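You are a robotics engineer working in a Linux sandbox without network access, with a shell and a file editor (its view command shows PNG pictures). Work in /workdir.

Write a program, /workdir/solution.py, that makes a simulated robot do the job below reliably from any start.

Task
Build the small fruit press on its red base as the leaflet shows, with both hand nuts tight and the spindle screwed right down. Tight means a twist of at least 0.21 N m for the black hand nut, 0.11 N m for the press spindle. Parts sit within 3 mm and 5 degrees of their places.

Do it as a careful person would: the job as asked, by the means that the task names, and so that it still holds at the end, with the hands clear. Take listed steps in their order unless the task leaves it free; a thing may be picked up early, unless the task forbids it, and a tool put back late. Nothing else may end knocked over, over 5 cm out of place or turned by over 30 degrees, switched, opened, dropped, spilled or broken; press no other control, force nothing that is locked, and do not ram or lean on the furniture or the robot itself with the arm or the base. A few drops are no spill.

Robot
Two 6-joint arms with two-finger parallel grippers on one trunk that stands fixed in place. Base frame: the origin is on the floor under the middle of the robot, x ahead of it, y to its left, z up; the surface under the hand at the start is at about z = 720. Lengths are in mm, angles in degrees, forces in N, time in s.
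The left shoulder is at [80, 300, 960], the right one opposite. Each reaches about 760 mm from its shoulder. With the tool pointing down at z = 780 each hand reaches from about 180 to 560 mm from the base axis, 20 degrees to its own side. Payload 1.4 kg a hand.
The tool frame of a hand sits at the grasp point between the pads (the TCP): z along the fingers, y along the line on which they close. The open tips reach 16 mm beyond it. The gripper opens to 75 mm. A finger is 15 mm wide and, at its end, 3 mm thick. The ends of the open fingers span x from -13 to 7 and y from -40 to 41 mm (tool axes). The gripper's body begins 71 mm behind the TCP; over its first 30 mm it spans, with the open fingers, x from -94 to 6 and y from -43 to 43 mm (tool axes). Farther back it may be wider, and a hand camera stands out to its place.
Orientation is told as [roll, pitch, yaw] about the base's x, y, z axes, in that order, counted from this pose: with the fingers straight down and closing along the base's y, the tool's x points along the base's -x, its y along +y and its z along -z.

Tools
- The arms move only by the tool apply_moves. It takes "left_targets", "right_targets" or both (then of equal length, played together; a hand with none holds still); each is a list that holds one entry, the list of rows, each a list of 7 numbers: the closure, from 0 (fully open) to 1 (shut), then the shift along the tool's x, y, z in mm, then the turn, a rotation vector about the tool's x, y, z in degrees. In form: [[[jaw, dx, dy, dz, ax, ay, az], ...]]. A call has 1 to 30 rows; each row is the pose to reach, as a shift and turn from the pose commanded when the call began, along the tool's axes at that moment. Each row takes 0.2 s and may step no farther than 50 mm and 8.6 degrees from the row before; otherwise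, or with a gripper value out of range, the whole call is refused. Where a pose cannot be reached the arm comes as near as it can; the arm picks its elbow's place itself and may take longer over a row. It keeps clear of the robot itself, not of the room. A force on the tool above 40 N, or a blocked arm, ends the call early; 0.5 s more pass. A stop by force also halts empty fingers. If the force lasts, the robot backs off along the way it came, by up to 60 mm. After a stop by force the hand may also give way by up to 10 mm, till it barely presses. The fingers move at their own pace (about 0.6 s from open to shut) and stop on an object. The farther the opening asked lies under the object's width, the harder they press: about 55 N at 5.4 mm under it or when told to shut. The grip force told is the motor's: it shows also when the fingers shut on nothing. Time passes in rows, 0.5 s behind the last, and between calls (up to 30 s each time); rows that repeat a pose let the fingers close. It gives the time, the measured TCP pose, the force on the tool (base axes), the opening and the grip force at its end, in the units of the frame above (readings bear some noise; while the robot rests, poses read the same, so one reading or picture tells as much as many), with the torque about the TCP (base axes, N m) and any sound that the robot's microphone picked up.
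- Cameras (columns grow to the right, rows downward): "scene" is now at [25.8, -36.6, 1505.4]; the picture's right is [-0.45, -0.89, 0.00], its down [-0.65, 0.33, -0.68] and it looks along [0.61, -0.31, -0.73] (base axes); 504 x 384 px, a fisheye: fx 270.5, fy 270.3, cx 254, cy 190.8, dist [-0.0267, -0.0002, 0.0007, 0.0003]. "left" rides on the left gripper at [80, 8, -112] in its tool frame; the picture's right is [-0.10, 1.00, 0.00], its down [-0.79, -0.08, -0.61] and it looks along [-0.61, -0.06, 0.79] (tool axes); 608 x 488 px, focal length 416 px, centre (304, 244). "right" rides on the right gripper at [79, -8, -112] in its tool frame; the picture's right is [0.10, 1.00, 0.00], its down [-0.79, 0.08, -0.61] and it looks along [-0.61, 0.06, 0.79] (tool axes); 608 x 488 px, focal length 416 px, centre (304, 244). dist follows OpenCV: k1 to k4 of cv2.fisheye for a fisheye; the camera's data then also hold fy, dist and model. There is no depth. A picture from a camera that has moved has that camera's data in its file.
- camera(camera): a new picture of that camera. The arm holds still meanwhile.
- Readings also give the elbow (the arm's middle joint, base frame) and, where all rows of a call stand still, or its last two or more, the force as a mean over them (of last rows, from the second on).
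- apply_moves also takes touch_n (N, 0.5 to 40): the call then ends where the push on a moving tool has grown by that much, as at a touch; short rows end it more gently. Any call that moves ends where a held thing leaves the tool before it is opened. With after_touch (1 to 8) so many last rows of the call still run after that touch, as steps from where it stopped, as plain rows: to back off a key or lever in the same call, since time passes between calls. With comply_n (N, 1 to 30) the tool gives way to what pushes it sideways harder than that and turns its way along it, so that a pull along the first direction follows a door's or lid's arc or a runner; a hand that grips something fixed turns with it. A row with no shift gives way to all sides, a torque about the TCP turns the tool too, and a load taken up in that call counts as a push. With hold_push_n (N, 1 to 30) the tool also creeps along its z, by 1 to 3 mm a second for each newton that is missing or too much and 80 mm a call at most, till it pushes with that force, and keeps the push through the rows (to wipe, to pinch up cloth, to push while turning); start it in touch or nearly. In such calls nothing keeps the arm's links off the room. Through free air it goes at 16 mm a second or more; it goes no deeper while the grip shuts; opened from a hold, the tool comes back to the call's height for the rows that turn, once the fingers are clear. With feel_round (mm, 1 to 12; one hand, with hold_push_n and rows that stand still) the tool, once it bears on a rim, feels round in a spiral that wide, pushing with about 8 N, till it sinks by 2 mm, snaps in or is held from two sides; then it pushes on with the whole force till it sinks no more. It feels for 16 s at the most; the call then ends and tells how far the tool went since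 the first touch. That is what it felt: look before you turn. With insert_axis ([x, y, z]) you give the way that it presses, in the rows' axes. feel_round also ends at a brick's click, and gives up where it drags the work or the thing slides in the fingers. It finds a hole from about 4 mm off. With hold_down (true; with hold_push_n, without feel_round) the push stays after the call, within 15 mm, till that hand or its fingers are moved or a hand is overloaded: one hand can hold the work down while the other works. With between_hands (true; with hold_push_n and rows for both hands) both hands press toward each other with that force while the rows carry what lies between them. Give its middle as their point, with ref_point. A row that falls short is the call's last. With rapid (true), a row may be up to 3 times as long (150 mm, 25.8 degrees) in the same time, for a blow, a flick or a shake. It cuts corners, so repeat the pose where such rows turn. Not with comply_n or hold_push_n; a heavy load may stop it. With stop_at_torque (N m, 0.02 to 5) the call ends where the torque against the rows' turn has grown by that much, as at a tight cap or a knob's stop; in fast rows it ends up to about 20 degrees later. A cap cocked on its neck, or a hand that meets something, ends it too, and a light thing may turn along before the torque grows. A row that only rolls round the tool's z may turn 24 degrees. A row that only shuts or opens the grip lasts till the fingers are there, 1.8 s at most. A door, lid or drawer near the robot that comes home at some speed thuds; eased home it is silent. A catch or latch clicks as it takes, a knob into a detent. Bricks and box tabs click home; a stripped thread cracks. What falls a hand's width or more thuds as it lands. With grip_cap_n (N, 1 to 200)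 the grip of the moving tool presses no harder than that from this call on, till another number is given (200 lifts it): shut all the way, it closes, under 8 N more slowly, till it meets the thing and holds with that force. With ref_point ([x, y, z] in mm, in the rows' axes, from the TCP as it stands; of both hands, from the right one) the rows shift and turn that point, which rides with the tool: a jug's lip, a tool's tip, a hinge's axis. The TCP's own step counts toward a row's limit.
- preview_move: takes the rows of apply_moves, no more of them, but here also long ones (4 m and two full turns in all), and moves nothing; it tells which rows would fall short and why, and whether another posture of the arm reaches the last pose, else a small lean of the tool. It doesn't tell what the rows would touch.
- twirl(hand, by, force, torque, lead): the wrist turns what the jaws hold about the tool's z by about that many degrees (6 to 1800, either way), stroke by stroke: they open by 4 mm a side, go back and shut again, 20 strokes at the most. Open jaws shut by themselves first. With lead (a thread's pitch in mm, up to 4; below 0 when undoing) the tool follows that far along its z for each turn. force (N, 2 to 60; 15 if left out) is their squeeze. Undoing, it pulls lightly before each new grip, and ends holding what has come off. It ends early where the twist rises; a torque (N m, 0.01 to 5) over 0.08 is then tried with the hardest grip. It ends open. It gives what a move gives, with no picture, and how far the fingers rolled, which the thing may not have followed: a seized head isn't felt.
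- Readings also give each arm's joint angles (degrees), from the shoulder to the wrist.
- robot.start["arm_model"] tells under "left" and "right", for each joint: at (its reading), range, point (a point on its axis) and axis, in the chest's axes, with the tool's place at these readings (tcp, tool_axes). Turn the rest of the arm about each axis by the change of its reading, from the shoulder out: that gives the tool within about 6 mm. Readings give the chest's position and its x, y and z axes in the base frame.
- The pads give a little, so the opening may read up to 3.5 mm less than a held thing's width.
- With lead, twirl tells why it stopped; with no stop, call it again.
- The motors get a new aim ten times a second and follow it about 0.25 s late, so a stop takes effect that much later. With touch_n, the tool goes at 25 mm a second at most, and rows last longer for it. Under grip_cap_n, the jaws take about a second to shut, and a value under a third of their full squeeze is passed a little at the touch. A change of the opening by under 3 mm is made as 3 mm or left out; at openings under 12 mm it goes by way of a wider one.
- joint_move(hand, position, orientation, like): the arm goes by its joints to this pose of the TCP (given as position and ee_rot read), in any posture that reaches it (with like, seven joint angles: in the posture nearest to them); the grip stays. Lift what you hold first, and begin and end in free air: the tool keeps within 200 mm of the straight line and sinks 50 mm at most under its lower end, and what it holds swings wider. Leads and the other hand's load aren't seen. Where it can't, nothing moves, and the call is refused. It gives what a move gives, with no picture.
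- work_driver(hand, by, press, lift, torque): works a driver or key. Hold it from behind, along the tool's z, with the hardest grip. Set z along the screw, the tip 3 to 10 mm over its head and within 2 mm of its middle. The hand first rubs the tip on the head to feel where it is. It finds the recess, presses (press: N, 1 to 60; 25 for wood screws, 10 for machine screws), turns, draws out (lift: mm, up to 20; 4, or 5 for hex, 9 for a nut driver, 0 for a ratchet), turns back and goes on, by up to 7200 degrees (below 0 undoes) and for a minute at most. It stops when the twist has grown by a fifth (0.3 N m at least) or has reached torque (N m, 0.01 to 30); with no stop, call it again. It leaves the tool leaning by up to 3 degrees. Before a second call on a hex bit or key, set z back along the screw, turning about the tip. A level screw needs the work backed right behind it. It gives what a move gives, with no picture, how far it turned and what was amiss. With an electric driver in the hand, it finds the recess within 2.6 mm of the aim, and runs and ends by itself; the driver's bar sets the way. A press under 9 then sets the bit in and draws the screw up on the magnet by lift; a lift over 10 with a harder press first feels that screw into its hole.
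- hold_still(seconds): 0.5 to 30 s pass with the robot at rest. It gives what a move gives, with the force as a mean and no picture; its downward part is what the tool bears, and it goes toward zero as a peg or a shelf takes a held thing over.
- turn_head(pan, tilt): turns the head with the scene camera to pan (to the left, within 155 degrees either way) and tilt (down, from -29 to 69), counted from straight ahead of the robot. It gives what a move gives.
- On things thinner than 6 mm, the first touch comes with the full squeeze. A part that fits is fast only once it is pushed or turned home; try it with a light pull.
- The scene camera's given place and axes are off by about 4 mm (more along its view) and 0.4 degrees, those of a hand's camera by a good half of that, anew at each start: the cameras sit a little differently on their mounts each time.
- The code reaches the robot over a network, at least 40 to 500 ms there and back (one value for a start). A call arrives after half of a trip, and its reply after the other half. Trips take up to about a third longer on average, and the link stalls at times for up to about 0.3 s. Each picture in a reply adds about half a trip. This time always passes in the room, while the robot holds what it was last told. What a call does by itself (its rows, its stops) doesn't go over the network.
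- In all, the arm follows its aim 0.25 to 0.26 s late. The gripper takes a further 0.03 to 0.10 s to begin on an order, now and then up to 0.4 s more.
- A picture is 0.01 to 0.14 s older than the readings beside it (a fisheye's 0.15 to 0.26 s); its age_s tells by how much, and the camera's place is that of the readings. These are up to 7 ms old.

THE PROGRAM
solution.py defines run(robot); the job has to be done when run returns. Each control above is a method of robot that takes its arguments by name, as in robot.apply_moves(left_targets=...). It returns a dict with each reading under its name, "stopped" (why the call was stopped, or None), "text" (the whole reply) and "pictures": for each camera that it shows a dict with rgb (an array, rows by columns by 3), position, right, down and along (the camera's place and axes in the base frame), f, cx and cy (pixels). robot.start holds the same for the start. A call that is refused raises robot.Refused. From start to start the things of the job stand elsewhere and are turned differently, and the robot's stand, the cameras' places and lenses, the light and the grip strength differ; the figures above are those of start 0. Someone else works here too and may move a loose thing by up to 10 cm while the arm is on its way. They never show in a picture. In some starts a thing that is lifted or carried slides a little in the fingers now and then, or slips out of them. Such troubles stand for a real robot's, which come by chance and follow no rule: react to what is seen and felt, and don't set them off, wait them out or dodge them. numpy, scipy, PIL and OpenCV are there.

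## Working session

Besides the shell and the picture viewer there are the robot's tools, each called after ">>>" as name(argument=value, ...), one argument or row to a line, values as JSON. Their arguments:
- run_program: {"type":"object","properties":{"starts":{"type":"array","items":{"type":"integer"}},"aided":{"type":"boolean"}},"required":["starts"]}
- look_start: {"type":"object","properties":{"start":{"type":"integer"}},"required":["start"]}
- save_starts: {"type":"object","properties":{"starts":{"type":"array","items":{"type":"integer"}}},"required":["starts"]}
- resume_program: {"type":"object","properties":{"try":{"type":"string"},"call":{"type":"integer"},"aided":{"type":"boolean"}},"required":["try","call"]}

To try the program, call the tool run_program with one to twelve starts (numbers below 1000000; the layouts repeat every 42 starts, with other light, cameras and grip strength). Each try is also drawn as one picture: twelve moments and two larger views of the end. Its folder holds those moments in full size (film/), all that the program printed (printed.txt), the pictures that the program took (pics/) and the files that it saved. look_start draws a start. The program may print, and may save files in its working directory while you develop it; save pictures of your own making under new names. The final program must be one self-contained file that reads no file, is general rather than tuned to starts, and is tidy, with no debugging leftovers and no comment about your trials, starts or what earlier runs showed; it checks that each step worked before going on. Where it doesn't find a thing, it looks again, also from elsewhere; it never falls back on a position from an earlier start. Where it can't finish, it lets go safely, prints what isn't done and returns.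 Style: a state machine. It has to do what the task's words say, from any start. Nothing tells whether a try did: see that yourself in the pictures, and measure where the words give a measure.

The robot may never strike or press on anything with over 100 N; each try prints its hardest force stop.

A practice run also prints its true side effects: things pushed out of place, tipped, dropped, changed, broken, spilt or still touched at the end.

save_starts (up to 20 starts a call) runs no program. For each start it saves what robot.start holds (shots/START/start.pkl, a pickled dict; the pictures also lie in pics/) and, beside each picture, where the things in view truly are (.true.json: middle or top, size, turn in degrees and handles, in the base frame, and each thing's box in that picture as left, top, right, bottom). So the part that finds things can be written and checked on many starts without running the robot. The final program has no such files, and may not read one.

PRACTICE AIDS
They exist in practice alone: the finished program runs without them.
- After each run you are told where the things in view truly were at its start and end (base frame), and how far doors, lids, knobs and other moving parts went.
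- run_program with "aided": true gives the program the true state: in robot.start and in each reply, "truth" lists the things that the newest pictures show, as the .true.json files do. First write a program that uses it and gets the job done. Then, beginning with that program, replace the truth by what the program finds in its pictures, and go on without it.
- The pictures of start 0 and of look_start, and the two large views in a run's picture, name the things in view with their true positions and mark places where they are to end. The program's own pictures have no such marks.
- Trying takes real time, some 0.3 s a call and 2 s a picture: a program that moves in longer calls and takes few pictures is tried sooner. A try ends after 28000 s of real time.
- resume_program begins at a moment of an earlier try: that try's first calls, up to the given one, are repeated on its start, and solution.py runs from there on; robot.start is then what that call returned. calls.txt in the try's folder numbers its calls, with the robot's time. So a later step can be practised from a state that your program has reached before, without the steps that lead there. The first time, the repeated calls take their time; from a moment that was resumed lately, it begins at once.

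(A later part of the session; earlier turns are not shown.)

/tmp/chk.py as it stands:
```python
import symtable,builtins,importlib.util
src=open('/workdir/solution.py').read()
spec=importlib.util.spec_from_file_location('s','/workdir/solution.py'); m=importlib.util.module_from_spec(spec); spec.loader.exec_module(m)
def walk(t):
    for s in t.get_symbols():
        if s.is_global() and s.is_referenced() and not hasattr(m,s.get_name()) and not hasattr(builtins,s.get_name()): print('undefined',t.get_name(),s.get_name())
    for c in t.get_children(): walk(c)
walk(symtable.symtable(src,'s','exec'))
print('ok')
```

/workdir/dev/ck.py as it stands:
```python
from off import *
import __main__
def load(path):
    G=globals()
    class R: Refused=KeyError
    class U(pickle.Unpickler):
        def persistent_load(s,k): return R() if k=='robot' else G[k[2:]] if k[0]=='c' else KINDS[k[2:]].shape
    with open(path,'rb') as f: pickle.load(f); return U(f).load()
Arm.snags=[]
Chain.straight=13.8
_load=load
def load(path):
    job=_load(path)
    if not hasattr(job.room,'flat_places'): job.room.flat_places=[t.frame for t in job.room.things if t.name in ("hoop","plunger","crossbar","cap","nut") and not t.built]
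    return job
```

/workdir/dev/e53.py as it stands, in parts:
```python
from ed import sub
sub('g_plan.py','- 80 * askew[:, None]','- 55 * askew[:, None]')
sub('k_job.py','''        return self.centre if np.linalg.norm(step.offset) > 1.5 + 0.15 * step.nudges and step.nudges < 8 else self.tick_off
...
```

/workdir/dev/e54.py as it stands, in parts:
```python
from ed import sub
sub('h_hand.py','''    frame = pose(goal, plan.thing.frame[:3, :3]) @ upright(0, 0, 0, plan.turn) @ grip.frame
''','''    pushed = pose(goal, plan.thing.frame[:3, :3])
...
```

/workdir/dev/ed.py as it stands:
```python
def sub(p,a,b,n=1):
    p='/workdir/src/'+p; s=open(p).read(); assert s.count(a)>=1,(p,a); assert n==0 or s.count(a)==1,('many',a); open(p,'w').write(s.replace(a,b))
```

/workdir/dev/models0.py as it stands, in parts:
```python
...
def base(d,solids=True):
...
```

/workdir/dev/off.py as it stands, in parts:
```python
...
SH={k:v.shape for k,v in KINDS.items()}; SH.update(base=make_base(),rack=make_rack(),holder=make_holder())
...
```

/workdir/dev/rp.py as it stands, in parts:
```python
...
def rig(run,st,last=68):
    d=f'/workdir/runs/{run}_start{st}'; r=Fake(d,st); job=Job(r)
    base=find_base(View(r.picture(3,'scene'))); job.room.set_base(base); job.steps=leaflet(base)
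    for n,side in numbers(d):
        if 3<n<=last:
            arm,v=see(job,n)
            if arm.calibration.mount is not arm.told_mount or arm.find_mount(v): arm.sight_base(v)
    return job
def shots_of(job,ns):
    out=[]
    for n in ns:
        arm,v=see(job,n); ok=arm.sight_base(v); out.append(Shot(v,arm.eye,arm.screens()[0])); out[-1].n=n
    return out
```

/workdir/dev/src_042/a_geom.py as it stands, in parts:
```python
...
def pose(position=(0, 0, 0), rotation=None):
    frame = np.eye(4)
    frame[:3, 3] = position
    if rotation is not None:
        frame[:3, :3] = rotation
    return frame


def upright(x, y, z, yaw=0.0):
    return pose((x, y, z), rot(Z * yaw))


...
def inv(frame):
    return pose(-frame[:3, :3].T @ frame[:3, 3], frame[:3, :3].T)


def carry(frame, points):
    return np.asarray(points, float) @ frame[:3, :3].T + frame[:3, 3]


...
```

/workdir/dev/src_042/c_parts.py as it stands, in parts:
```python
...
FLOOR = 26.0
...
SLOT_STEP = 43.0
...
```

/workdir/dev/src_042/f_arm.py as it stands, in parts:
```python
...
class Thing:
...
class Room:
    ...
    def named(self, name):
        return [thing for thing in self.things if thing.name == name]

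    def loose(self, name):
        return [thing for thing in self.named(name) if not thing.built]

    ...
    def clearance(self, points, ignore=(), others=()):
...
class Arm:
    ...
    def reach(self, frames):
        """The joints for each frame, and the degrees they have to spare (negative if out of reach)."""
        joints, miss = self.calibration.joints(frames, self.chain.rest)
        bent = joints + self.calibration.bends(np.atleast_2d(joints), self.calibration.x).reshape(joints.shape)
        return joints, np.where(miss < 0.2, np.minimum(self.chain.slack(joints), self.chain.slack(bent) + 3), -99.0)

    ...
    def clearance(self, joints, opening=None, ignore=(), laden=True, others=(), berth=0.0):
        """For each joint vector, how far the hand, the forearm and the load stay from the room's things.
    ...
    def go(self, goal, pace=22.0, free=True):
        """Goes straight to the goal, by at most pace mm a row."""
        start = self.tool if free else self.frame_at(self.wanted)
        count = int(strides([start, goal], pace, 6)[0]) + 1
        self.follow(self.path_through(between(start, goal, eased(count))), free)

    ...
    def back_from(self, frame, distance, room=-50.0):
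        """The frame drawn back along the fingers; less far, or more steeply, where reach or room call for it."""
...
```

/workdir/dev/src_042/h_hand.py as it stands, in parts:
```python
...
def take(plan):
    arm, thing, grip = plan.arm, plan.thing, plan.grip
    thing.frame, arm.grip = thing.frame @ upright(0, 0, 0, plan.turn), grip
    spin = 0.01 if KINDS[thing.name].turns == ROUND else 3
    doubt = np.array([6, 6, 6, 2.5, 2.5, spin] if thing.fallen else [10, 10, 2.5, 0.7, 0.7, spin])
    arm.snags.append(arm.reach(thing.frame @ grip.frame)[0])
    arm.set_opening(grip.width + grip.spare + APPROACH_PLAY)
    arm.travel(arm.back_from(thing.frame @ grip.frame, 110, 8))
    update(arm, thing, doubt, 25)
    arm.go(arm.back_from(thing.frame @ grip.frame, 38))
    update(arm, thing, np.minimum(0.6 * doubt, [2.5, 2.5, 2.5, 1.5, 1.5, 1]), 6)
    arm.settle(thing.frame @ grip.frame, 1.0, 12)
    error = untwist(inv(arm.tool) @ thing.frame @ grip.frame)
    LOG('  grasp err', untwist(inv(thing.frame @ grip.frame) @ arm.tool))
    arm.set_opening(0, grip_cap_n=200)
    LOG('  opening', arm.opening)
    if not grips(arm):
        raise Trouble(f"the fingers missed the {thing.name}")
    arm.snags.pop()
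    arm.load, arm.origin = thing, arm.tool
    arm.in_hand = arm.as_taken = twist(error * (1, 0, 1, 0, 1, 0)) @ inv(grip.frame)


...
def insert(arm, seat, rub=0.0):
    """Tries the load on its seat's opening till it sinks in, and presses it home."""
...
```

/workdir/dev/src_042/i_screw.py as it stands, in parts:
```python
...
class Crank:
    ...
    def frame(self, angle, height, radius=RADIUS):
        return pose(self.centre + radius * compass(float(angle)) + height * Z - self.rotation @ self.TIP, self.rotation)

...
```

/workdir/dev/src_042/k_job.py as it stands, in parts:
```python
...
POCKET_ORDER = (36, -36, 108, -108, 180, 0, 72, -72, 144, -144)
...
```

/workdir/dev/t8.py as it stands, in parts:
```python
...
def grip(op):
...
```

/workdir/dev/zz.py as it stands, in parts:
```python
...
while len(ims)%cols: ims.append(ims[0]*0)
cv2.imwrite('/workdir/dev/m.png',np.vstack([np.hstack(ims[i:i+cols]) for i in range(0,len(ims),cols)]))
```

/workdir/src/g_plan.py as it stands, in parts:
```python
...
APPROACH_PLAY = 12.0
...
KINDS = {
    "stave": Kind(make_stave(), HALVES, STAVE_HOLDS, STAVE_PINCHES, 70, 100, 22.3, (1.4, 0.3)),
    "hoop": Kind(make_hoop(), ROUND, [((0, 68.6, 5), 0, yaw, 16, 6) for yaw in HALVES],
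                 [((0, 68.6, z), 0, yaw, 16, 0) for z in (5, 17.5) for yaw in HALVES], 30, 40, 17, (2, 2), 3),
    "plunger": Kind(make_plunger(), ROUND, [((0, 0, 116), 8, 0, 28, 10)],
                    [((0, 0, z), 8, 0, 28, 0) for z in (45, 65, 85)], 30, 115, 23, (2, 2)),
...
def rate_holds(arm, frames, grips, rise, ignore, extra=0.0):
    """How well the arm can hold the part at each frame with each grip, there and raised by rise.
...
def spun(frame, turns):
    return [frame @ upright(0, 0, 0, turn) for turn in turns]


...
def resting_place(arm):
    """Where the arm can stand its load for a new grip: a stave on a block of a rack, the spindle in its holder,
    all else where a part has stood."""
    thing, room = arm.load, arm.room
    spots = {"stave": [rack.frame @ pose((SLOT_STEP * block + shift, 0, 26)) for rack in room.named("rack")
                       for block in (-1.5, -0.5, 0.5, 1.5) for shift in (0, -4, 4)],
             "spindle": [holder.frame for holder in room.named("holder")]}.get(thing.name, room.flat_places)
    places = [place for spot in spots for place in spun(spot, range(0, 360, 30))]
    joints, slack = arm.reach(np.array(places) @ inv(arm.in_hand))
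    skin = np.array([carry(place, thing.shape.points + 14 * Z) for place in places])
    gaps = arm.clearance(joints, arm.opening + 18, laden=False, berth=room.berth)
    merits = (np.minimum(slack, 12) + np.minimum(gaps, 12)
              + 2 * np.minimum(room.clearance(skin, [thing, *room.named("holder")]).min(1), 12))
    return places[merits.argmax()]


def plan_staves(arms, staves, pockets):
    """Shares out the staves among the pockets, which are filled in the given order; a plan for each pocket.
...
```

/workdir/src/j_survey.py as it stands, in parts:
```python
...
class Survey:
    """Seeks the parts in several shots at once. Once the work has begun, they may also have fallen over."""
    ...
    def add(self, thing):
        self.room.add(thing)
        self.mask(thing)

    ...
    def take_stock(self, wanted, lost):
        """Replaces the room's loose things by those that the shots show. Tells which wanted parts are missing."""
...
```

```bash
cd /workdir/dev && python3 - <<'EOF'
import sys; sys.path.insert(0,'/workdir/dev')
from ed import sub
sub('h_hand.py','''    arm.go(arm.back_from(thing.frame @ grip.frame, 38))''','''    arm.go(arm.back_from(thing.frame @ grip.frame, 38, 1))''')
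EOF
cat > r5.py <<'EOF'
from rp import *
import time
job=rig('042',78,93); room=job.room; B=room.base.frame; o=np.r_[(475,-58)-B[:2,3],0]; room.clutter=0
P=lambda x,y,z,a:upright(x-o[0],y-o[1],z,a)
keep=list(room.things)
def setup(built,former):
    room.things[:]=keep
    for f in (P(516,115,720,-8.8),P(493,-230,720,2.4)): room.add(Thing('rack',SH['rack'],f))
    for a in built: room.things.append(Thing('stave',SH['stave'],B@upright(0,0,FLOOR,a)@pose(64*X),True))
    for n,f in former: room.add(Thing(n,SH[n],f))
rest=['crossbar','hoop','plunger','nut','nut','cap','spindle']
F=[('crossbar',P(316,-2,720,-89)),('hoop',P(424,-374,720,0)),('plunger',P(582,-388,720,0)),('nut',P(523,232,726,0)),('nut',P(462,208,726,0)),('cap',P(402,220,726,0)),('stave',P(494,119,746,-9)),('stave',P(558,108,728,-9)),('stave',P(516,115,728,-9))]
for built,ns in ((POCKET_ORDER[:5],[356,358,360,362,365,367,370,372,374]),(POCKET_ORDER[:9],[754,756,758,760,763,765,767,769,771])):
  S=shots_of(job,ns)
  for former in ([],F):
    setup(built,former); sv=Survey(room,S,True); t=time.time()
    print(sv.take_stock(rest+['stave']*(10-len(built)),[]),[(t.name[:3],*(t.frame[:3,3]+o).round().astype(int).tolist()) for t in room.things if not t.built],time.time()-t)
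    for p in plan_staves(job.arms,room.loose('stave'),[s.seat for s in job.steps[len(built):10]]):
        print('   ',p.arm.side,round(p.merit,1),p.grip.width,p.grip.tilt,(p.thing.frame[:3,3]+o).round(),(p.seat[:3,3]+o).round())
EOF
time python3 r5.py
```

```text
[] [('rac', 493, -230, 720), ('sta', 536, -228, 728), ('sta', 579, -226, 728), ('rac', 515, 115, 720), ('sta', 558, 108, 728), ('cro', 315, -2, 719), ('hoo', 404, -373, 720), ('plu', 582, -387, 720), ('nut', 520, 232, 726), ('nut', 462, 208, 726), ('spi', 591, 221, 726), ('cap', 402, 220, 726), ('sta', 443, 126, 745), ('sta', 495, 119, 745), ('hol', 591, 221, 726)] 22.491472959518433
    right -13.1 12 40 [443. 126. 745.] [539. -58. 746.]
    right -3.6 31 30 [ 579. -226.  728.] [495.   3. 746.]
    right -0.2 12 10 [ 536. -228.  728.] [ 495. -119.  746.]
    left 4.7 31 25 [558. 108. 728.] [423. -20. 746.]
    left 5.0 12 25 [495. 119. 745.] [423. -96. 746.]
[] [('rac', 493, -230, 720), ('sta', 536, -228, 728), ('sta', 579, -226, 728), ('rac', 515, 115, 720), ('sta', 558, 108, 728), ('cro', 315, -2, 719), ('hoo', 404, -373, 720), ('plu', 582, -387, 720), ('nut', 520, 232, 726), ('nut', 462, 208, 726), ('spi', 591, 221, 726), ('cap', 402, 220, 726), ('sta', 443, 126, 745), ('sta', 494, 119, 745), ('hol', 591, 221, 726)] 22.46775531768799
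    right -13.1 12 40 [443. 126. 745.] [539. -58. 746.]
    right -3.6 31 30 [ 579. -226.  728.] [495.   3. 746.]
    right -0.2 12 10 [ 536. -228.  728.] [ 495. -119.  746.]
    left 4.7 31 25 [558. 108. 728.] [423. -20. 746.]
    left 5.0 12 25 [494. 119. 745.] [423. -96. 746.]
[] [('rac', 515, 114, 720), ('rac', 492, -229, 720), ('cro', 315, -3, 719), ('hoo', 405, -373, 720), ('plu', 583, -387, 720), ('nut', 519, 232, 726), ('nut', 461, 208, 726), ('spi', 591, 221, 726), ('cap', 402, 220, 726), ('sta', 492, 120, 747), ('hol', 591, 221, 726)] 22.80045509338379
    left 4.8 12 25 [492. 120. 747.] [423. -96. 746.]
[] [('rac', 515, 114, 720), ('rac', 492, -229, 720), ('cro', 315, -2, 719), ('hoo', 405, -373, 720), ('plu', 583, -387, 720), ('nut', 520, 232, 725), ('nut', 461, 208, 726), ('spi', 591, 221, 726), ('cap', 402, 220, 726), ('sta', 494, 120, 745), ('hol', 591, 221, 726)] 23.9090473651886
    left 5.0 12 25 [494. 120. 745.] [423. -96. 746.]
real	1m55.639s
user	2m16.318s
sys	0m9.533s
```

```bash
cd /workdir/dev && cat > r6.py <<'EOF'
# a slide at each stave: where is it set down, what is planned next
from ck import *
import core,time
def new_place(arm):
    thing, room = arm.load, arm.room
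    spots = [rack.frame @ pose((SLOT_STEP * block + shift, 0, 26)) for rack in room.named("rack")
                       for block in (-1.5, -0.5, 0.5, 1.5) for shift in (0, -4, 4)]
    places = np.array([place for spot in spots for place in spun(spot, range(0, 360, 30))])
    merits = 2 * np.minimum(room.clearance(np.array([carry(place, thing.shape.points + 14 * Z) for place in places]), [thing]).min(1), 12)
    M=[]
    for hold in (inv(arm.in_hand), arm.grip.frame):
        joints, slack = arm.reach(places @ hold)
        gaps = arm.clearance(joints, arm.opening + 18, laden=False, berth=room.berth)
        M.append(np.minimum(slack, 12) + np.minimum(gaps, 12) + 2*np.minimum(gaps-5,0))
    return places[(merits+np.min(M,0)).argmax()]
for fn in sorted(glob.glob(f'/workdir/runs/{sys.argv[1]}/cal.pkl')):
    job=load(fn); room=job.room; rows=[[],[]]
    if room.clutter: continue
    for k in range(10):
        pockets=[s.seat for s in job.steps if s.name=='stave']
        P=plan_staves(job.arms,room.loose('stave'),pockets); p=P[0]; a=p.arm; f0=p.thing.frame
        for row,fun in zip(rows,(resting_place,new_place)):
            a.load,a.grip,a.opening=p.thing,p.grip,p.grip.width; a.in_hand=inv(p.grip.frame)@pose(-12*Z)
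            p.thing.frame=fun(a); a.load=None
            Q=plan_staves(job.arms,room.loose('stave'),pockets)
            row.append('%s%s>%s%s%.0f/%.0f'%(a.side[0],'LR'[int(f0[1,3]<0)],'LR'[int(p.thing.frame[1,3]<0)],'=' if Q[0].thing is p.thing else '!',[q for q in Q if q.thing is p.thing][0].merit,min(q.merit for q in Q)))
            p.thing.frame=f0
        p.thing.frame=p.seat; p.thing.built=True; job.steps.pop(0)
    print(fn.split('/')[-2][-2:],'old',' '.join(rows[0]),'\n   new',' '.join(rows[1]),flush=True)
EOF
(timeout 500 python3 r6.py '041_start7[1246]' > /tmp/a.txt 2>&1 &  timeout 500 python3 r6.py '039_start5[0-3]' > /tmp/b.txt 2>&1; wait; cat /tmp/a.txt /tmp/b.txt)
```

```text
71 old rR>R=11/-4 rL>L=7/-4 lL>L=3/-4 rR>R=11/-4 lL>L=12/-4 rR>L=-9/-9 rR>L=-9/-9 rR>R=4/4 rL>L=5/5 lL>L=5/5 
   new rR>R=11/-4 rL>R=9/-4 lL>L=3/-4 rR>R=11/-4 lL>L=12/-4 rR>L=-9/-9 rR>L=-9/-9 rR>R=4/4 rL>L=5/5 lL>L=5/5
72 old rL>L=7/-4 rR>R=11/-4 rL>L=4/-4 rR>R=12/-6 lL>L=12/-4 rR>L=-9/-9 rR>L=-9/-9 rR>R=3/3 lL>L=7/6 lL>L=6/6 
   new rL>L=7/-4 rR>R=9/-4 rL>L=4/-4 rR>R=12/-6 lL>L=12/-4 rR>L=-9/-9 rR>L=-9/-9 rR>R=3/3 lL>L=7/6 lL>L=6/6
74 old rR>R=12/-5 rL>L=8/-4 rL>L=5/-4 rR>R=13/-6 lL>L=12/-4 rR>L=-8/-8 rR>L=-8/-8 rR>R=5/5 lL>L=5/5 lL>L=4/4 
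   new rR>R=11/-4 rL>R=9/-4 rL>L=5/-4 rR>R=13/-6 lL>L=12/-4 rR>L=-8/-8 rR>L=-8/-8 rR>R=5/5 lL>L=5/5 lL>L=4/4
76 old rR>R=12/-4 lL>L=6/-4 lL>L=5/-4 rR>R=12/-6 lL>L=13/-4 rR>R!-2/-6 rR>R!-2/-7 rR>R=2/2 lL>L!3/3 lL>L=8/8 
   new rR>R=11/-4 lL>L=6/-4 lL>L=5/-4 rR>R=12/-6 lL>L=13/-4 rR>R!-2/-6 rR>R!-2/-7 rR>R=2/2 lL>L!3/3 lL>L=8/8
50 old rR>R=11/-5 rL>L=7/-4 lL>L=2/-4 rR>R=10/-4 lL>L=12/-4 rR>L=-8/-8 rR>L=-8/-8 rR>R=3/3 rL>L=6/6 lL>L=6/6 
   new rR>R=11/-5 rL>R=9/-5 lL>L=2/-4 rR>R=10/-4 lL>L=12/-4 rR>L=-8/-8 rR>L=-8/-8 rR>R=3/3 rL>L=6/6 lL>L=6/6
51 old rR>R=12/-3 rL>L=9/-3 rL>L=3/-3 rR>R=13/-5 lL>L=12/-6 rR>L=-7/-7 rR>L=-7/-7 rR>R=6/6 rL>L=7/6 lL>L=7/7 
   new rR>R=11/-3 rL>R=10/-3 rL>L=5/-3 rR>R=13/-5 lL>L=12/-3 rR>L=-7/-7 rR>L=-7/-7 rR>R=6/6 rL>L=7/6 lL>L=7/7
52 old rR>R=11/-14 rL>R=8/-14 lL>L=0/-14 rR>R=9/-14 lL>L=12/-14 rR>L=-9/-14 rR>L=-9/-14 lL>L=-14/-14 rR>R=8/6 lL>L=4/4 
   new rR>R=10/-14 rL>R=7/-14 lL>L=2/-14 rR>R=9/-14 lL>L=12/-14 rR>L=-9/-14 rR>L=-9/-14 lL>L=-14/-14 rR>R=8/6 lL>L=4/4
53 old rR>R=12/-12 rL>R=9/-12 lL>L=2/-12 rR>R=10/-12 lL>L=12/-13 rR>R=-5/-12 rR>R=-6/-12 rR>R=-12/-12 lL>L=6/6 lL>L=4/4 
   new rR>R=10/-12 rL>L=5/-12 lL>L=2/-12 rR>R=10/-12 lL>L=12/-12 rR>R=-5/-12 rR>R=-6/-12 rR>R=-12/-12 lL>L=6/6 lL>L=7/7
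```

```bash
cd /workdir/dev && python3 - <<'EOF'
import sys; sys.path.insert(0,'/workdir/dev')
from ed import sub
sub('g_plan.py','''    merits = (np.minimum(slack, 12) + np.minimum(gaps, 12)
''','''    retake = rate_holds(arm, places, [arm.grip], KINDS[thing.name].lift, [thing], APPROACH_PLAY)[:, 0]
    merits = (np.minimum(slack, 12) + np.minimum(gaps, 12) + np.maximum(retake, -20)
''')
s=open('r6.py').read().replace("zip(rows,(resting_place,new_place))","zip(rows,(resting_place,))").replace("'%s%s>%s%s%.0f/%.0f'%(a.side[0],","'%s%s%d>%s%s%s%.0f/%.0f'%(a.side[0],").replace("'LR'[int(p.thing.frame[1,3]<0)],'='","p.merit,'LR'[int(p.thing.frame[1,3]<0)],'WT'[Q[0].grip.width<20],'='").replace(",'\\n   new',' '.join(rows[1])","")
open('r6.py','w').write(s)
EOF
(timeout 500 python3 r6.py '041_start7[1246]' > /tmp/a.txt 2>&1 &  timeout 500 python3 r6.py '039_start5[0-3]' > /tmp/b.txt 2>&1; wait; cat /tmp/a.txt /tmp/b.txt)
```

```text
71 old rR12>RW=11/-4 rL7>LW=7/-4 lL2>LT=4/-4 rR12>RW=11/-4 lL12>LW=12/-4 rR-2>RW=-3/-6 rR-3>RW=-4/-4 rR4>RT=6/6 rL8>RT=9/6 lL6>LT=7/7
72 old rL10>LW=7/-4 rR10>RW=11/-4 rL3>LT=4/-4 rR9>RW=12/-4 lL12>LW=12/-4 rR-3>LW=-3/-4 rR-3>LW=-4/-4 rR3>RT=5/5 lL5>LT=9/6 lL6>LT=7/7
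74 old rR12>RW=12/-5 rL7>RW=10/-5 rL4>LW=5/-4 rR10>RW=13/-4 lL11>LW=12/-4 rR-3>RW=-3/-13 rR-3>RW=-4/-4 rR4>RT=6/5 lL5>LT=7/6 lL6>LT=7/7
76 old rR12>RW=12/-4 lL6>LW=6/-4 lL4>LW=5/-4 rR10>RW=12/-4 lL12>LW=13/-4 rR-3>RT!-4/-8 rR-4>RW=-4/-4 rR4>RT=5/5 lL5>LW=6/6 lL7>LT=9/9
50 old rR12>RW=11/-5 rL7>LW=7/-4 lL2>LT=2/-4 rR11>RW=10/-4 lL11>LW=12/-4 rR-3>RW=-4/-6 rR-4>RW=-4/-4 rR3>RT=4/4 rL8>RT=9/6 lL5>LT=7/7
51 old rR12>RW=12/-3 rL8>RW=11/-3 rL3>LW=5/-3 rR10>RW=13/-3 lL11>LW=12/-3 rR-2>RW=-3/-4 rR-3>RW=-3/-3 rR6>RT=7/6 rL8>LT=9/6 lL6>LT=7/7
52 old rR11>RW=11/-14 rL7>RW=8/-14 lL2>LT=2/-14 rR8>RW=9/-14 lL11>LW=12/-14 rR-5>RW=-5/-14 rR-5>RW=-6/-14 lL-14>LW=-14/-14 rR8>RT=9/6 lL6>LT=7/7
53 old rR11>RW=12/-12 rL8>RW=9/-12 lL2>LT=2/-12 rR8>RW=10/-12 lL11>LW=12/-12 rR-4>RW=-5/-12 rR-5>RW=-5/-12 rR-11>RT=-11/-11 lL5>LW=6/6 lL6>LT=7/7
```

```bash
cd /workdir && python3 dev/strip.py /workdir/solution.py && diff dev/clean_042.py solution.py; python3 /tmp/chk.py | grep -v "undefined top"; rm -rf __pycache__; cp solution.py dev/clean_043.py; cp -r src dev/src_043
```

```text
unused local red {'b'}
unused attrs set() lines 2686 longest 120
1443c1443,1444
<     merits = (np.minimum(slack, 12) + np.minimum(gaps, 12)
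---
>     retake = rate_holds(arm, places, [arm.grip], KINDS[thing.name].lift, [thing], APPROACH_PLAY)[:, 0]
>     merits = (np.minimum(slack, 12) + np.minimum(gaps, 12) + np.maximum(retake, -20)
1449c1450,1453
<     """Shares out the staves among the pockets, which are filled in the given order; a plan for each pocket."""
---
>     """Shares out the staves among the pockets, which are filled in the given order; a plan for each pocket.
> 
>     A stave that stands free, outside a rack's slot, had best go first.
>     """
1459a1464
>     risks[1:] += [abs(stave.frame[2, 3] - TABLE - SLOTS[0][2, 3]) > 4 for stave in staves]
1556c1561
<     arm.go(arm.back_from(thing.frame @ grip.frame, 38))
---
>     arm.go(arm.back_from(thing.frame @ grip.frame, 38, 1))
2273,2277c2278,2286
<     def find(self, name, count, lost):
<         """Seeks so many parts standing; also fallen, if one was lost or they don't all stand."""
<         shape, (paint, heights, step), enough = KINDS[name].shape, APPEARANCE[name], 0.76 if name == "stave" else 0.64
<         matches = [self.examine(shape, paint, frame) for height in heights
<                    for frame in self.candidates(shape, paint, standing(height, step), count + 3)]
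---
>     def find(self, name, count, lost, former):
>         """Seeks so many parts at their former frames and standing anywhere; also fallen, if one was lost or they
>         don't all stand. A stave may stand on a rack, which a flat box would blot out."""
>         shape, (paint, heights, step) = KINDS[name].shape, APPEARANCE[name]
>         enough, depth = (0.76, 2.5) if name == "stave" else (0.64, 0)
>         frames = [frame for frame in former if self.vacant(shape, frame)]
>         for height in heights:
>             frames += self.candidates(shape, paint, standing(height, step), count + 3, height=depth)
>         matches = [self.examine(shape, paint, frame) for frame in frames]
2289a2299
>         former = {name: [thing.frame for thing in room.loose(name) if not thing.fallen] for name in APPEARANCE}
2303c2313
<                 self.find(name, wanted.count(name) - len(room.loose(name)), lost)
---
>                 self.find(name, wanted.count(name) - len(room.loose(name)), lost, former[name])
ok
```

>>> run_program(
  starts=[78,90,91,92,93,94,95,96],
)

```text
start 78: the program ran to its end; ended at 1762 s after 969 calls; force stops 0; side effects: none; picture: runs/044_start78/film.png
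truly, at the start (base frame, mm): brass thrust cap middle [402.0, 220.0, 733.0], turned -90.0 degrees; oak stave middle [431.0, 128.0, 778.0], turned -9.0 degrees; oak stave middle [473.0, 121.0, 778.0], turned -9.0 degrees; iron hoop middle [404.0, -374.0, 730.0], turned -81.0 degrees; oak stave middle [516.0, 114.0, 778.0], turned -9.0 degrees; oak stave middle [558.0, 108.0, 778.0], turned -9.0 degrees; wooden plunger middle [582.0, -388.0, 789.0], turned -114.0 degrees; oak stave middle [450.0, -233.0, 778.0], turned 2.0 degrees; oak stave middle [493.0, -231.0, 778.0], turned 2.0 degrees; oak stave middle [601.0, 101.0, 778.0], turned -9.0 degrees; oak stave middle [536.0, -230.0, 778.0], turned 2.0 degrees; oak stave middle [579.0, -228.0, 778.0], turned 2.0 degrees; oak stave middle [407.0, -235.0, 778.0], turned 2.0 degrees; red crossbar middle [316.0, -2.0, 729.0], turned -89.0 degrees; black hand nut middle [462.0, 208.0, 736.0], turned -90.0 degrees; black hand nut middle [520.0, 232.0, 736.0], turned -90.0 degrees
truly, at the end (base frame, mm): oak stave middle [424.0, -96.0, 796.0], turned 36.0 degrees; iron hoop middle [474.0, -59.0, 838.0], turned -47.0 degrees; oak stave middle [423.0, -20.0, 796.0], turned -36.0 degrees; wooden plunger middle [475.0, -59.0, 815.0], turned -69.0 degrees; oak stave middle [527.0, -21.0, 796.0], turned 36.0 degrees; oak stave middle [526.0, -96.0, 796.0], turned -36.0 degrees; oak stave middle [411.0, -58.0, 796.0], turned 0.0 degrees; oak stave middle [495.0, -119.0, 796.0], turned -72.0 degrees; red crossbar middle [474.0, -59.0, 904.0], turned -90.0 degrees; black hand nut middle [475.0, 47.0, 923.0], turned -68.0 degrees; black hand nut middle [475.0, -163.0, 923.0], turned -140.0 degrees; press spindle middle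 [474.0, -59.0, 928.0], turned -96.0 degrees; stem thermometer middle [398.0, -614.0, 762.0], turned -90.0 degrees; yellow heater middle [388.0, -532.0, 742.0], turned -90.0 degrees; incubator parts board middle [388.0, -602.0, 743.0], turned -90.0 degrees; blue filler stopper middle [356.0, -682.0, 736.0], turned -90.0 degrees
The press is built.

start 90: the program ran to its end; ended at 1797 s after 899 calls; force stops 0; side effects: none; picture: runs/044_start90/film.png
truly, at the start (base frame, mm): brass thrust cap middle [387.0, 215.0, 733.0], turned -81.0 degrees; oak stave middle [412.0, 120.0, 778.0], turned -1.0 degrees; oak stave middle [455.0, 120.0, 778.0], turned -1.0 degrees; iron hoop middle [354.0, -385.0, 730.0], turned -90.0 degrees; oak stave middle [498.0, 119.0, 778.0], turned -1.0 degrees; oak stave middle [541.0, 118.0, 778.0], turned -1.0 degrees; wooden plunger middle [578.0, -359.0, 789.0], turned -92.0 degrees; oak stave middle [453.0, -236.0, 778.0], turned -6.0 degrees; oak stave middle [496.0, -240.0, 778.0], turned -6.0 degrees; oak stave middle [584.0, 118.0, 778.0], turned -1.0 degrees; oak stave middle [539.0, -244.0, 778.0], turned -6.0 degrees; oak stave middle [581.0, -248.0, 778.0], turned -6.0 degrees; oak stave middle [410.0, -231.0, 778.0], turned -6.0 degrees; red crossbar middle [318.0, -43.0, 729.0], turned -89.0 degrees; black hand nut middle [448.0, 213.0, 736.0], turned -81.0 degrees; black hand nut middle [502.0, 245.0, 736.0], turned -81.0 degrees
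truly, at the end (base frame, mm): oak stave middle [527.0, -96.0, 796.0], turned -35.0 degrees; oak stave middle [423.0, -96.0, 796.0], turned 36.0 degrees; iron hoop middle [475.0, -57.0, 838.0], turned -48.0 degrees; oak stave middle [423.0, -21.0, 796.0], turned -36.0 degrees; wooden plunger middle [474.0, -57.0, 815.0], turned -50.0 degrees; oak stave middle [411.0, -58.0, 796.0], turned 0.0 degrees; oak stave middle [495.0, -119.0, 796.0], turned -73.0 degrees; oak stave middle [527.0, -20.0, 796.0], turned 36.0 degrees; red crossbar middle [474.0, -59.0, 904.0], turned -90.0 degrees; black hand nut middle [475.0, 47.0, 923.0], turned -77.0 degrees; black hand nut middle [475.0, -163.0, 923.0], turned 160.0 degrees; press spindle middle [474.0, -59.0, 928.0], turned -102.0 degrees; stem thermometer middle [398.0, -614.0, 762.0], turned -90.0 degrees; yellow heater middle [388.0, -532.0, 742.0], turned -90.0 degrees; incubator parts board middle [388.0, -602.0, 743.0], turned -90.0 degrees; blue filler stopper middle [356.0, -682.0, 736.0], turned -90.0 degrees
The press is built.

start 91: the program ran to its end; ended at 1610 s after 841 calls; force stops 0; side effects: none; picture: runs/044_start91/film.png
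truly, at the start (base frame, mm): brass thrust cap middle [334.0, 250.0, 733.0], turned -100.0 degrees; oak stave middle [359.0, 121.0, 778.0], turned 1.0 degrees; oak stave middle [402.0, 122.0, 778.0], turned 1.0 degrees; iron hoop middle [408.0, -373.0, 730.0], turned -88.0 degrees; oak stave middle [445.0, 123.0, 778.0], turned 1.0 degrees; oak stave middle [488.0, 123.0, 778.0], turned 1.0 degrees; oak stave middle [386.0, -243.0, 778.0], turned -4.0 degrees; oak stave middle [429.0, -246.0, 778.0], turned -4.0 degrees; oak stave middle [531.0, 124.0, 778.0], turned 1.0 degrees; oak stave middle [472.0, -248.0, 778.0], turned -4.0 degrees; oak stave middle [515.0, -251.0, 778.0], turned -4.0 degrees; oak stave middle [343.0, -240.0, 778.0], turned -4.0 degrees; red crossbar middle [329.0, -54.0, 729.0], turned -89.0 degrees; black hand nut middle [391.0, 227.0, 736.0], turned -100.0 degrees; black hand nut middle [452.0, 240.0, 736.0], turned -100.0 degrees; press spindle middle [520.0, 216.0, 763.0], turned -100.0 degrees
truly, at the end (base frame, mm): oak stave middle [423.0, -21.0, 796.0], turned -36.0 degrees; oak stave middle [527.0, -95.0, 796.0], turned -36.0 degrees; iron hoop middle [475.0, -59.0, 838.0], turned -46.0 degrees; oak stave middle [423.0, -96.0, 796.0], turned 36.0 degrees; wooden plunger middle [473.0, -59.0, 815.0], turned -34.0 degrees; oak stave middle [526.0, -21.0, 796.0], turned 36.0 degrees; oak stave middle [411.0, -58.0, 796.0], turned 0.0 degrees; oak stave middle [494.0, -119.0, 796.0], turned -72.0 degrees; red crossbar middle [474.0, -58.0, 904.0], turned -90.0 degrees; black hand nut middle [475.0, -163.0, 923.0], turned -118.0 degrees; black hand nut middle [475.0, 47.0, 923.0], turned -114.0 degrees; press spindle middle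 [474.0, -58.0, 928.0], turned -87.0 degrees; stem thermometer middle [398.0, -614.0, 762.0], turned -90.0 degrees; yellow heater middle [388.0, -532.0, 742.0], turned -90.0 degrees; incubator parts board middle [388.0, -602.0, 743.0], turned -90.0 degrees; blue filler stopper middle [356.0, -682.0, 736.0], turned -90.0 degrees
The press is built.

start 92: the program ran to its end; ended at 1656 s after 858 calls; force stops 0; side effects: none; picture: runs/044_start92/film.png
truly, at the start (base frame, mm): brass thrust cap middle [330.0, 208.0, 733.0], turned -90.0 degrees; oak stave middle [380.0, 118.0, 778.0], turned -1.0 degrees; oak stave middle [423.0, 117.0, 778.0], turned -1.0 degrees; iron hoop middle [413.0, -363.0, 730.0], turned -92.0 degrees; oak stave middle [466.0, 116.0, 778.0], turned -1.0 degrees; oak stave middle [509.0, 115.0, 778.0], turned -1.0 degrees; wooden plunger middle [597.0, -364.0, 789.0], turned -95.0 degrees; oak stave middle [442.0, -231.0, 778.0], turned 3.0 degrees; oak stave middle [485.0, -229.0, 778.0], turned 3.0 degrees; oak stave middle [552.0, 114.0, 778.0], turned -1.0 degrees; oak stave middle [528.0, -227.0, 778.0], turned 3.0 degrees; oak stave middle [571.0, -225.0, 778.0], turned 3.0 degrees; oak stave middle [399.0, -233.0, 778.0], turned 3.0 degrees; red crossbar middle [332.0, -109.0, 729.0], turned -89.0 degrees; black hand nut middle [390.0, 196.0, 736.0], turned -90.0 degrees; black hand nut middle [448.0, 221.0, 736.0], turned -90.0 degrees
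truly, at the end (base frame, mm): oak stave middle [422.0, -20.0, 796.0], turned -36.0 degrees; oak stave middle [527.0, -96.0, 796.0], turned -36.0 degrees; iron hoop middle [474.0, -57.0, 838.0], turned -46.0 degrees; oak stave middle [423.0, -96.0, 796.0], turned 36.0 degrees; wooden plunger middle [474.0, -59.0, 815.0], turned -65.0 degrees; oak stave middle [527.0, -21.0, 796.0], turned 36.0 degrees; oak stave middle [412.0, -58.0, 796.0], turned 0.0 degrees; oak stave middle [495.0, -119.0, 796.0], turned -72.0 degrees; red crossbar middle [474.0, -59.0, 904.0], turned -90.0 degrees; black hand nut middle [475.0, 47.0, 923.0], turned -69.0 degrees; black hand nut middle [475.0, -163.0, 923.0], turned -127.0 degrees; press spindle middle [474.0, -59.0, 928.0], turned -86.0 degrees; stem thermometer middle [398.0, -614.0, 762.0], turned -90.0 degrees; yellow heater middle [388.0, -532.0, 742.0], turned -90.0 degrees; incubator parts board middle [388.0, -602.0, 743.0], turned -90.0 degrees; blue filler stopper middle [356.0, -682.0, 736.0], turned -90.0 degrees
The press is built.

start 93: the program ran to its end; ended at 1980 s after 889 calls; force stops 0; side effects: none; picture: runs/044_start93/film.png
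truly, at the start (base frame, mm): brass thrust cap middle [372.0, 214.0, 733.0], turned -90.0 degrees; oak stave middle [366.0, 123.0, 778.0], turned 0.0 degrees; oak stave middle [409.0, 123.0, 778.0], turned 0.0 degrees; iron hoop middle [373.0, -399.0, 730.0], turned -91.0 degrees; oak stave middle [452.0, 122.0, 778.0], turned 0.0 degrees; oak stave middle [495.0, 122.0, 778.0], turned 0.0 degrees; wooden plunger middle [582.0, -363.0, 789.0], turned -76.0 degrees; oak stave middle [432.0, -235.0, 778.0], turned -4.0 degrees; oak stave middle [475.0, -238.0, 778.0], turned -4.0 degrees; oak stave middle [538.0, 122.0, 778.0], turned 0.0 degrees; oak stave middle [518.0, -242.0, 778.0], turned -4.0 degrees; oak stave middle [561.0, -245.0, 778.0], turned -4.0 degrees; oak stave middle [389.0, -232.0, 778.0], turned -4.0 degrees; red crossbar middle [309.0, -98.0, 729.0], turned -91.0 degrees; black hand nut middle [432.0, 202.0, 736.0], turned -90.0 degrees; black hand nut middle [490.0, 226.0, 736.0], turned -90.0 degrees
truly, at the end (base frame, mm): oak stave middle [423.0, -20.0, 796.0], turned -36.0 degrees; oak stave middle [527.0, -96.0, 796.0], turned -36.0 degrees; iron hoop middle [474.0, -58.0, 838.0], turned -48.0 degrees; oak stave middle [423.0, -96.0, 796.0], turned 36.0 degrees; wooden plunger middle [474.0, -58.0, 815.0], turned -34.0 degrees; oak stave middle [527.0, -21.0, 796.0], turned 36.0 degrees; oak stave middle [410.0, -59.0, 796.0], turned 0.0 degrees; oak stave middle [494.0, -119.0, 796.0], turned -72.0 degrees; red crossbar middle [474.0, -59.0, 904.0], turned -90.0 degrees; black hand nut middle [475.0, 47.0, 923.0], turned -120.0 degrees; black hand nut middle [475.0, -163.0, 923.0], turned -81.0 degrees; press spindle middle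 [474.0, -59.0, 928.0], turned -92.0 degrees; stem thermometer middle [398.0, -614.0, 762.0], turned -90.0 degrees; yellow heater middle [388.0, -532.0, 742.0], turned -90.0 degrees; incubator parts board middle [388.0, -602.0, 743.0], turned -90.0 degrees; blue filler stopper middle [356.0, -682.0, 736.0], turned -90.0 degrees
The press is built.

start 94: the program ran to its end; ended at 2381 s after 1136 calls; force stops 0; side effects: none; picture: runs/044_start94/film.png
truly, at the start (base frame, mm): brass thrust cap middle [334.0, 216.0, 733.0], turned -80.0 degrees; oak stave middle [390.0, 112.0, 778.0], turned -1.0 degrees; oak stave middle [433.0, 112.0, 778.0], turned -1.0 degrees; iron hoop middle [366.0, -391.0, 730.0], turned -86.0 degrees; oak stave middle [476.0, 111.0, 778.0], turned -1.0 degrees; oak stave middle [519.0, 111.0, 778.0], turned -1.0 degrees; wooden plunger middle [564.0, -387.0, 789.0], turned -82.0 degrees; oak stave middle [415.0, -250.0, 778.0], turned 0.0 degrees; oak stave middle [458.0, -250.0, 778.0], turned 0.0 degrees; oak stave middle [562.0, 110.0, 778.0], turned -1.0 degrees; oak stave middle [501.0, -250.0, 778.0], turned 0.0 degrees; oak stave middle [544.0, -250.0, 778.0], turned 0.0 degrees; oak stave middle [372.0, -251.0, 778.0], turned 0.0 degrees; red crossbar middle [318.0, 21.0, 729.0], turned -86.0 degrees; black hand nut middle [395.0, 215.0, 736.0], turned -80.0 degrees; black hand nut middle [448.0, 248.0, 736.0], turned -80.0 degrees
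truly, at the end (base frame, mm): oak stave middle [527.0, -96.0, 796.0], turned -36.0 degrees; oak stave middle [495.0, -119.0, 796.0], turned -72.0 degrees; iron hoop middle [475.0, -57.0, 838.0], turned -43.0 degrees; oak stave middle [423.0, -96.0, 796.0], turned 36.0 degrees; wooden plunger middle [475.0, -58.0, 815.0], turned -55.0 degrees; oak stave middle [527.0, -21.0, 796.0], turned 36.0 degrees; oak stave middle [411.0, -58.0, 796.0], turned 0.0 degrees; oak stave middle [423.0, -21.0, 796.0], turned -36.0 degrees; red crossbar middle [475.0, -57.0, 904.0], turned -90.0 degrees; black hand nut middle [475.0, 47.0, 923.0], turned -114.0 degrees; black hand nut middle [475.0, -163.0, 923.0], turned -132.0 degrees; press spindle middle [475.0, -57.0, 928.0], turned -86.0 degrees; stem thermometer middle [398.0, -614.0, 762.0], turned -90.0 degrees; yellow heater middle [388.0, -532.0, 742.0], turned -90.0 degrees; incubator parts board middle [388.0, -602.0, 743.0], turned -90.0 degrees; blue filler stopper middle [356.0, -682.0, 736.0], turned -90.0 degrees
The press is built.

start 95: the program ran to its end; ended at 2025 s after 903 calls; force stops 0; side effects: none; picture: runs/044_start95/film.png
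truly, at the start (base frame, mm): brass thrust cap middle [435.0, 240.0, 733.0], turned -92.0 degrees; oak stave middle [423.0, 111.0, 778.0], turned 4.0 degrees; oak stave middle [466.0, 114.0, 778.0], turned 4.0 degrees; iron hoop middle [391.0, -383.0, 730.0], turned -93.0 degrees; oak stave middle [509.0, 116.0, 778.0], turned 4.0 degrees; oak stave middle [552.0, 119.0, 778.0], turned 4.0 degrees; wooden plunger middle [542.0, -409.0, 789.0], turned -87.0 degrees; oak stave middle [387.0, -232.0, 778.0], turned -7.0 degrees; oak stave middle [430.0, -237.0, 778.0], turned -7.0 degrees; oak stave middle [595.0, 122.0, 778.0], turned 4.0 degrees; oak stave middle [472.0, -243.0, 778.0], turned -7.0 degrees; oak stave middle [515.0, -248.0, 778.0], turned -7.0 degrees; oak stave middle [344.0, -226.0, 778.0], turned -7.0 degrees; red crossbar middle [325.0, 3.0, 729.0], turned -91.0 degrees; black hand nut middle [494.0, 225.0, 736.0], turned -92.0 degrees; black hand nut middle [553.0, 247.0, 736.0], turned -92.0 degrees
truly, at the end (base frame, mm): oak stave middle [527.0, -95.0, 796.0], turned -36.0 degrees; oak stave middle [423.0, -96.0, 796.0], turned 36.0 degrees; iron hoop middle [474.0, -58.0, 838.0], turned -51.0 degrees; oak stave middle [423.0, -21.0, 796.0], turned -36.0 degrees; wooden plunger middle [476.0, -59.0, 815.0], turned -70.0 degrees; oak stave middle [527.0, -21.0, 796.0], turned 36.0 degrees; oak stave middle [411.0, -58.0, 796.0], turned 0.0 degrees; oak stave middle [495.0, -119.0, 796.0], turned -72.0 degrees; red crossbar middle [474.0, -58.0, 904.0], turned -90.0 degrees; black hand nut middle [475.0, 47.0, 923.0], turned -91.0 degrees; black hand nut middle [475.0, -163.0, 923.0], turned 168.0 degrees; press spindle middle [474.0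, -58.0, 928.0], turned -94.0 degrees; stem thermometer middle [398.0, -614.0, 762.0], turned -90.0 degrees; yellow heater middle [388.0, -532.0, 742.0], turned -90.0 degrees; incubator parts board middle [388.0, -602.0, 743.0], turned -90.0 degrees; blue filler stopper middle [356.0, -682.0, 736.0], turned -90.0 degrees
The press is built.

start 96: the program ran to its end; ended at 3335 s after 1432 calls; force stops 2, the hardest at 40 N; side effects: none; picture: runs/044_start96/film.png
truly, at the start (base frame, mm): brass thrust cap middle [367.0, 210.0, 733.0], turned -79.0 degrees; oak stave middle [381.0, 108.0, 778.0], turned 1.0 degrees; oak stave middle [424.0, 109.0, 778.0], turned 1.0 degrees; iron hoop middle [375.0, -381.0, 730.0], turned -98.0 degrees; oak stave middle [467.0, 110.0, 778.0], turned 1.0 degrees; oak stave middle [510.0, 110.0, 778.0], turned 1.0 degrees; wooden plunger middle [632.0, -374.0, 789.0], turned -72.0 degrees; oak stave middle [448.0, -243.0, 778.0], turned -4.0 degrees; oak stave middle [491.0, -246.0, 778.0], turned -4.0 degrees; oak stave middle [553.0, 111.0, 778.0], turned 1.0 degrees; oak stave middle [534.0, -249.0, 778.0], turned -4.0 degrees; oak stave middle [577.0, -252.0, 778.0], turned -4.0 degrees; oak stave middle [406.0, -241.0, 778.0], turned -4.0 degrees; red crossbar middle [336.0, -60.0, 729.0], turned -96.0 degrees; black hand nut middle [428.0, 209.0, 736.0], turned -79.0 degrees; black hand nut middle [480.0, 244.0, 736.0], turned -79.0 degrees
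truly, at the end (base frame, mm): oak stave middle [423.0, -21.0, 796.0], turned -36.0 degrees; oak stave middle [527.0, -95.0, 796.0], turned -36.0 degrees; iron hoop middle [475.0, -57.0, 838.0], turned -55.0 degrees; oak stave middle [423.0, -96.0, 796.0], turned 36.0 degrees; wooden plunger middle [475.0, -58.0, 815.0], turned -29.0 degrees; oak stave middle [527.0, -20.0, 796.0], turned 36.0 degrees; oak stave middle [411.0, -58.0, 796.0], turned 0.0 degrees; oak stave middle [495.0, -119.0, 796.0], turned -72.0 degrees; red crossbar middle [475.0, -59.0, 904.0], turned 90.0 degrees; black hand nut middle [475.0, -163.0, 923.0], turned -80.0 degrees; black hand nut middle [475.0, 47.0, 923.0], turned -79.0 degrees; press spindle middle [475.0, -59.0, 928.0], turned -95.0 degrees; stem thermometer middle [398.0, -614.0, 762.0], turned -90.0 degrees; yellow heater middle [388.0, -532.0, 742.0], turned -90.0 degrees; incubator parts board middle [388.0, -602.0, 743.0], turned -90.0 degrees; blue filler stopper middle [356.0, -682.0, 736.0], turned -90.0 degrees
The press is built.
```

```bash
cd /workdir && cmp solution.py dev/clean_043.py && echo same; cat runs/044_start96/printed.txt | tail; ls runs/044_start96/pics | grep png | sort -n | tr '\n' ' ' | sed 's/.png//g; s/_right/r/g; s/_left/l/g'
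```

```text
same
The press is built.
000l 000r 000_scene 005_scene 007l 010l 014l 016l 021r 024r 026r 029r 036r 038r 041r 043r 047l 050l 052l 055l 057l 060l 064l 066l 069l 071l 074l 079r 081r 084r 086r 089r 091r 093r 097r 099r 107r 121r 125r 127r 133r 137r 153r 159l 161l 171l 174l 187l 203l 211l 216l 219l 225l 241r 243r 249r 254r 268r 272r 274r 282r 286r 299r 305l 307l 314l 319l 334l 340r 342r 347r 352r 367r 370r 372r 378r 382r 395r 398r 401r 407r 410r 427r 430r 438r 440r 443r 445r 448l 450l 452l 454l 456l 460r 462r 464r 466r 469l 471l 473l 475l 477l 481l 483l 488l 492l 507l 511l 513l 519l 522l 537l 543r 545r 551r 557r 567r 570r 578r 581r 583r 592r 597r 610r 613r 619r 624l 626l 635l 639l 648l 652r 660r 665l 668l 677l 680l 691l 702r 704r 706r 708r 711l 713l 715l 717l 719l 722r 725r 727r 729r 732l 734l 736l 738l 740l 743r 745r 748r 750r 754l 756l 758l 760l 762l 767r 769r 779r 781l 794r 799l 801l 807l 813l 816r 831l 849l 871l 893l 914l 937l 942r 944r 946r 948r 951l 953l 955l 957l 959l 964r 966r 976r 980r 982l 997r 999l 1010r 1012l 1025r 1028l 1045r 1047l 1061r 1063l 1076r 1089r 1091r 1097r 1101r 1103l 1116r 1118l 1130r 1132l 1143r 1146l 1158r 1160l 1172r 1174l 1183r 1195r 1197r 1203r 1206r 1209l 1224r 1226l 1240r 1242l 1255r 1257l 1269r 1271l 1285r 1287l 1301r 1303l 1318r 1339r 1360r 1381r 1403r 1425r 1427r 1431l 1433l 1441l 1443r 1463r 1503r 
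```

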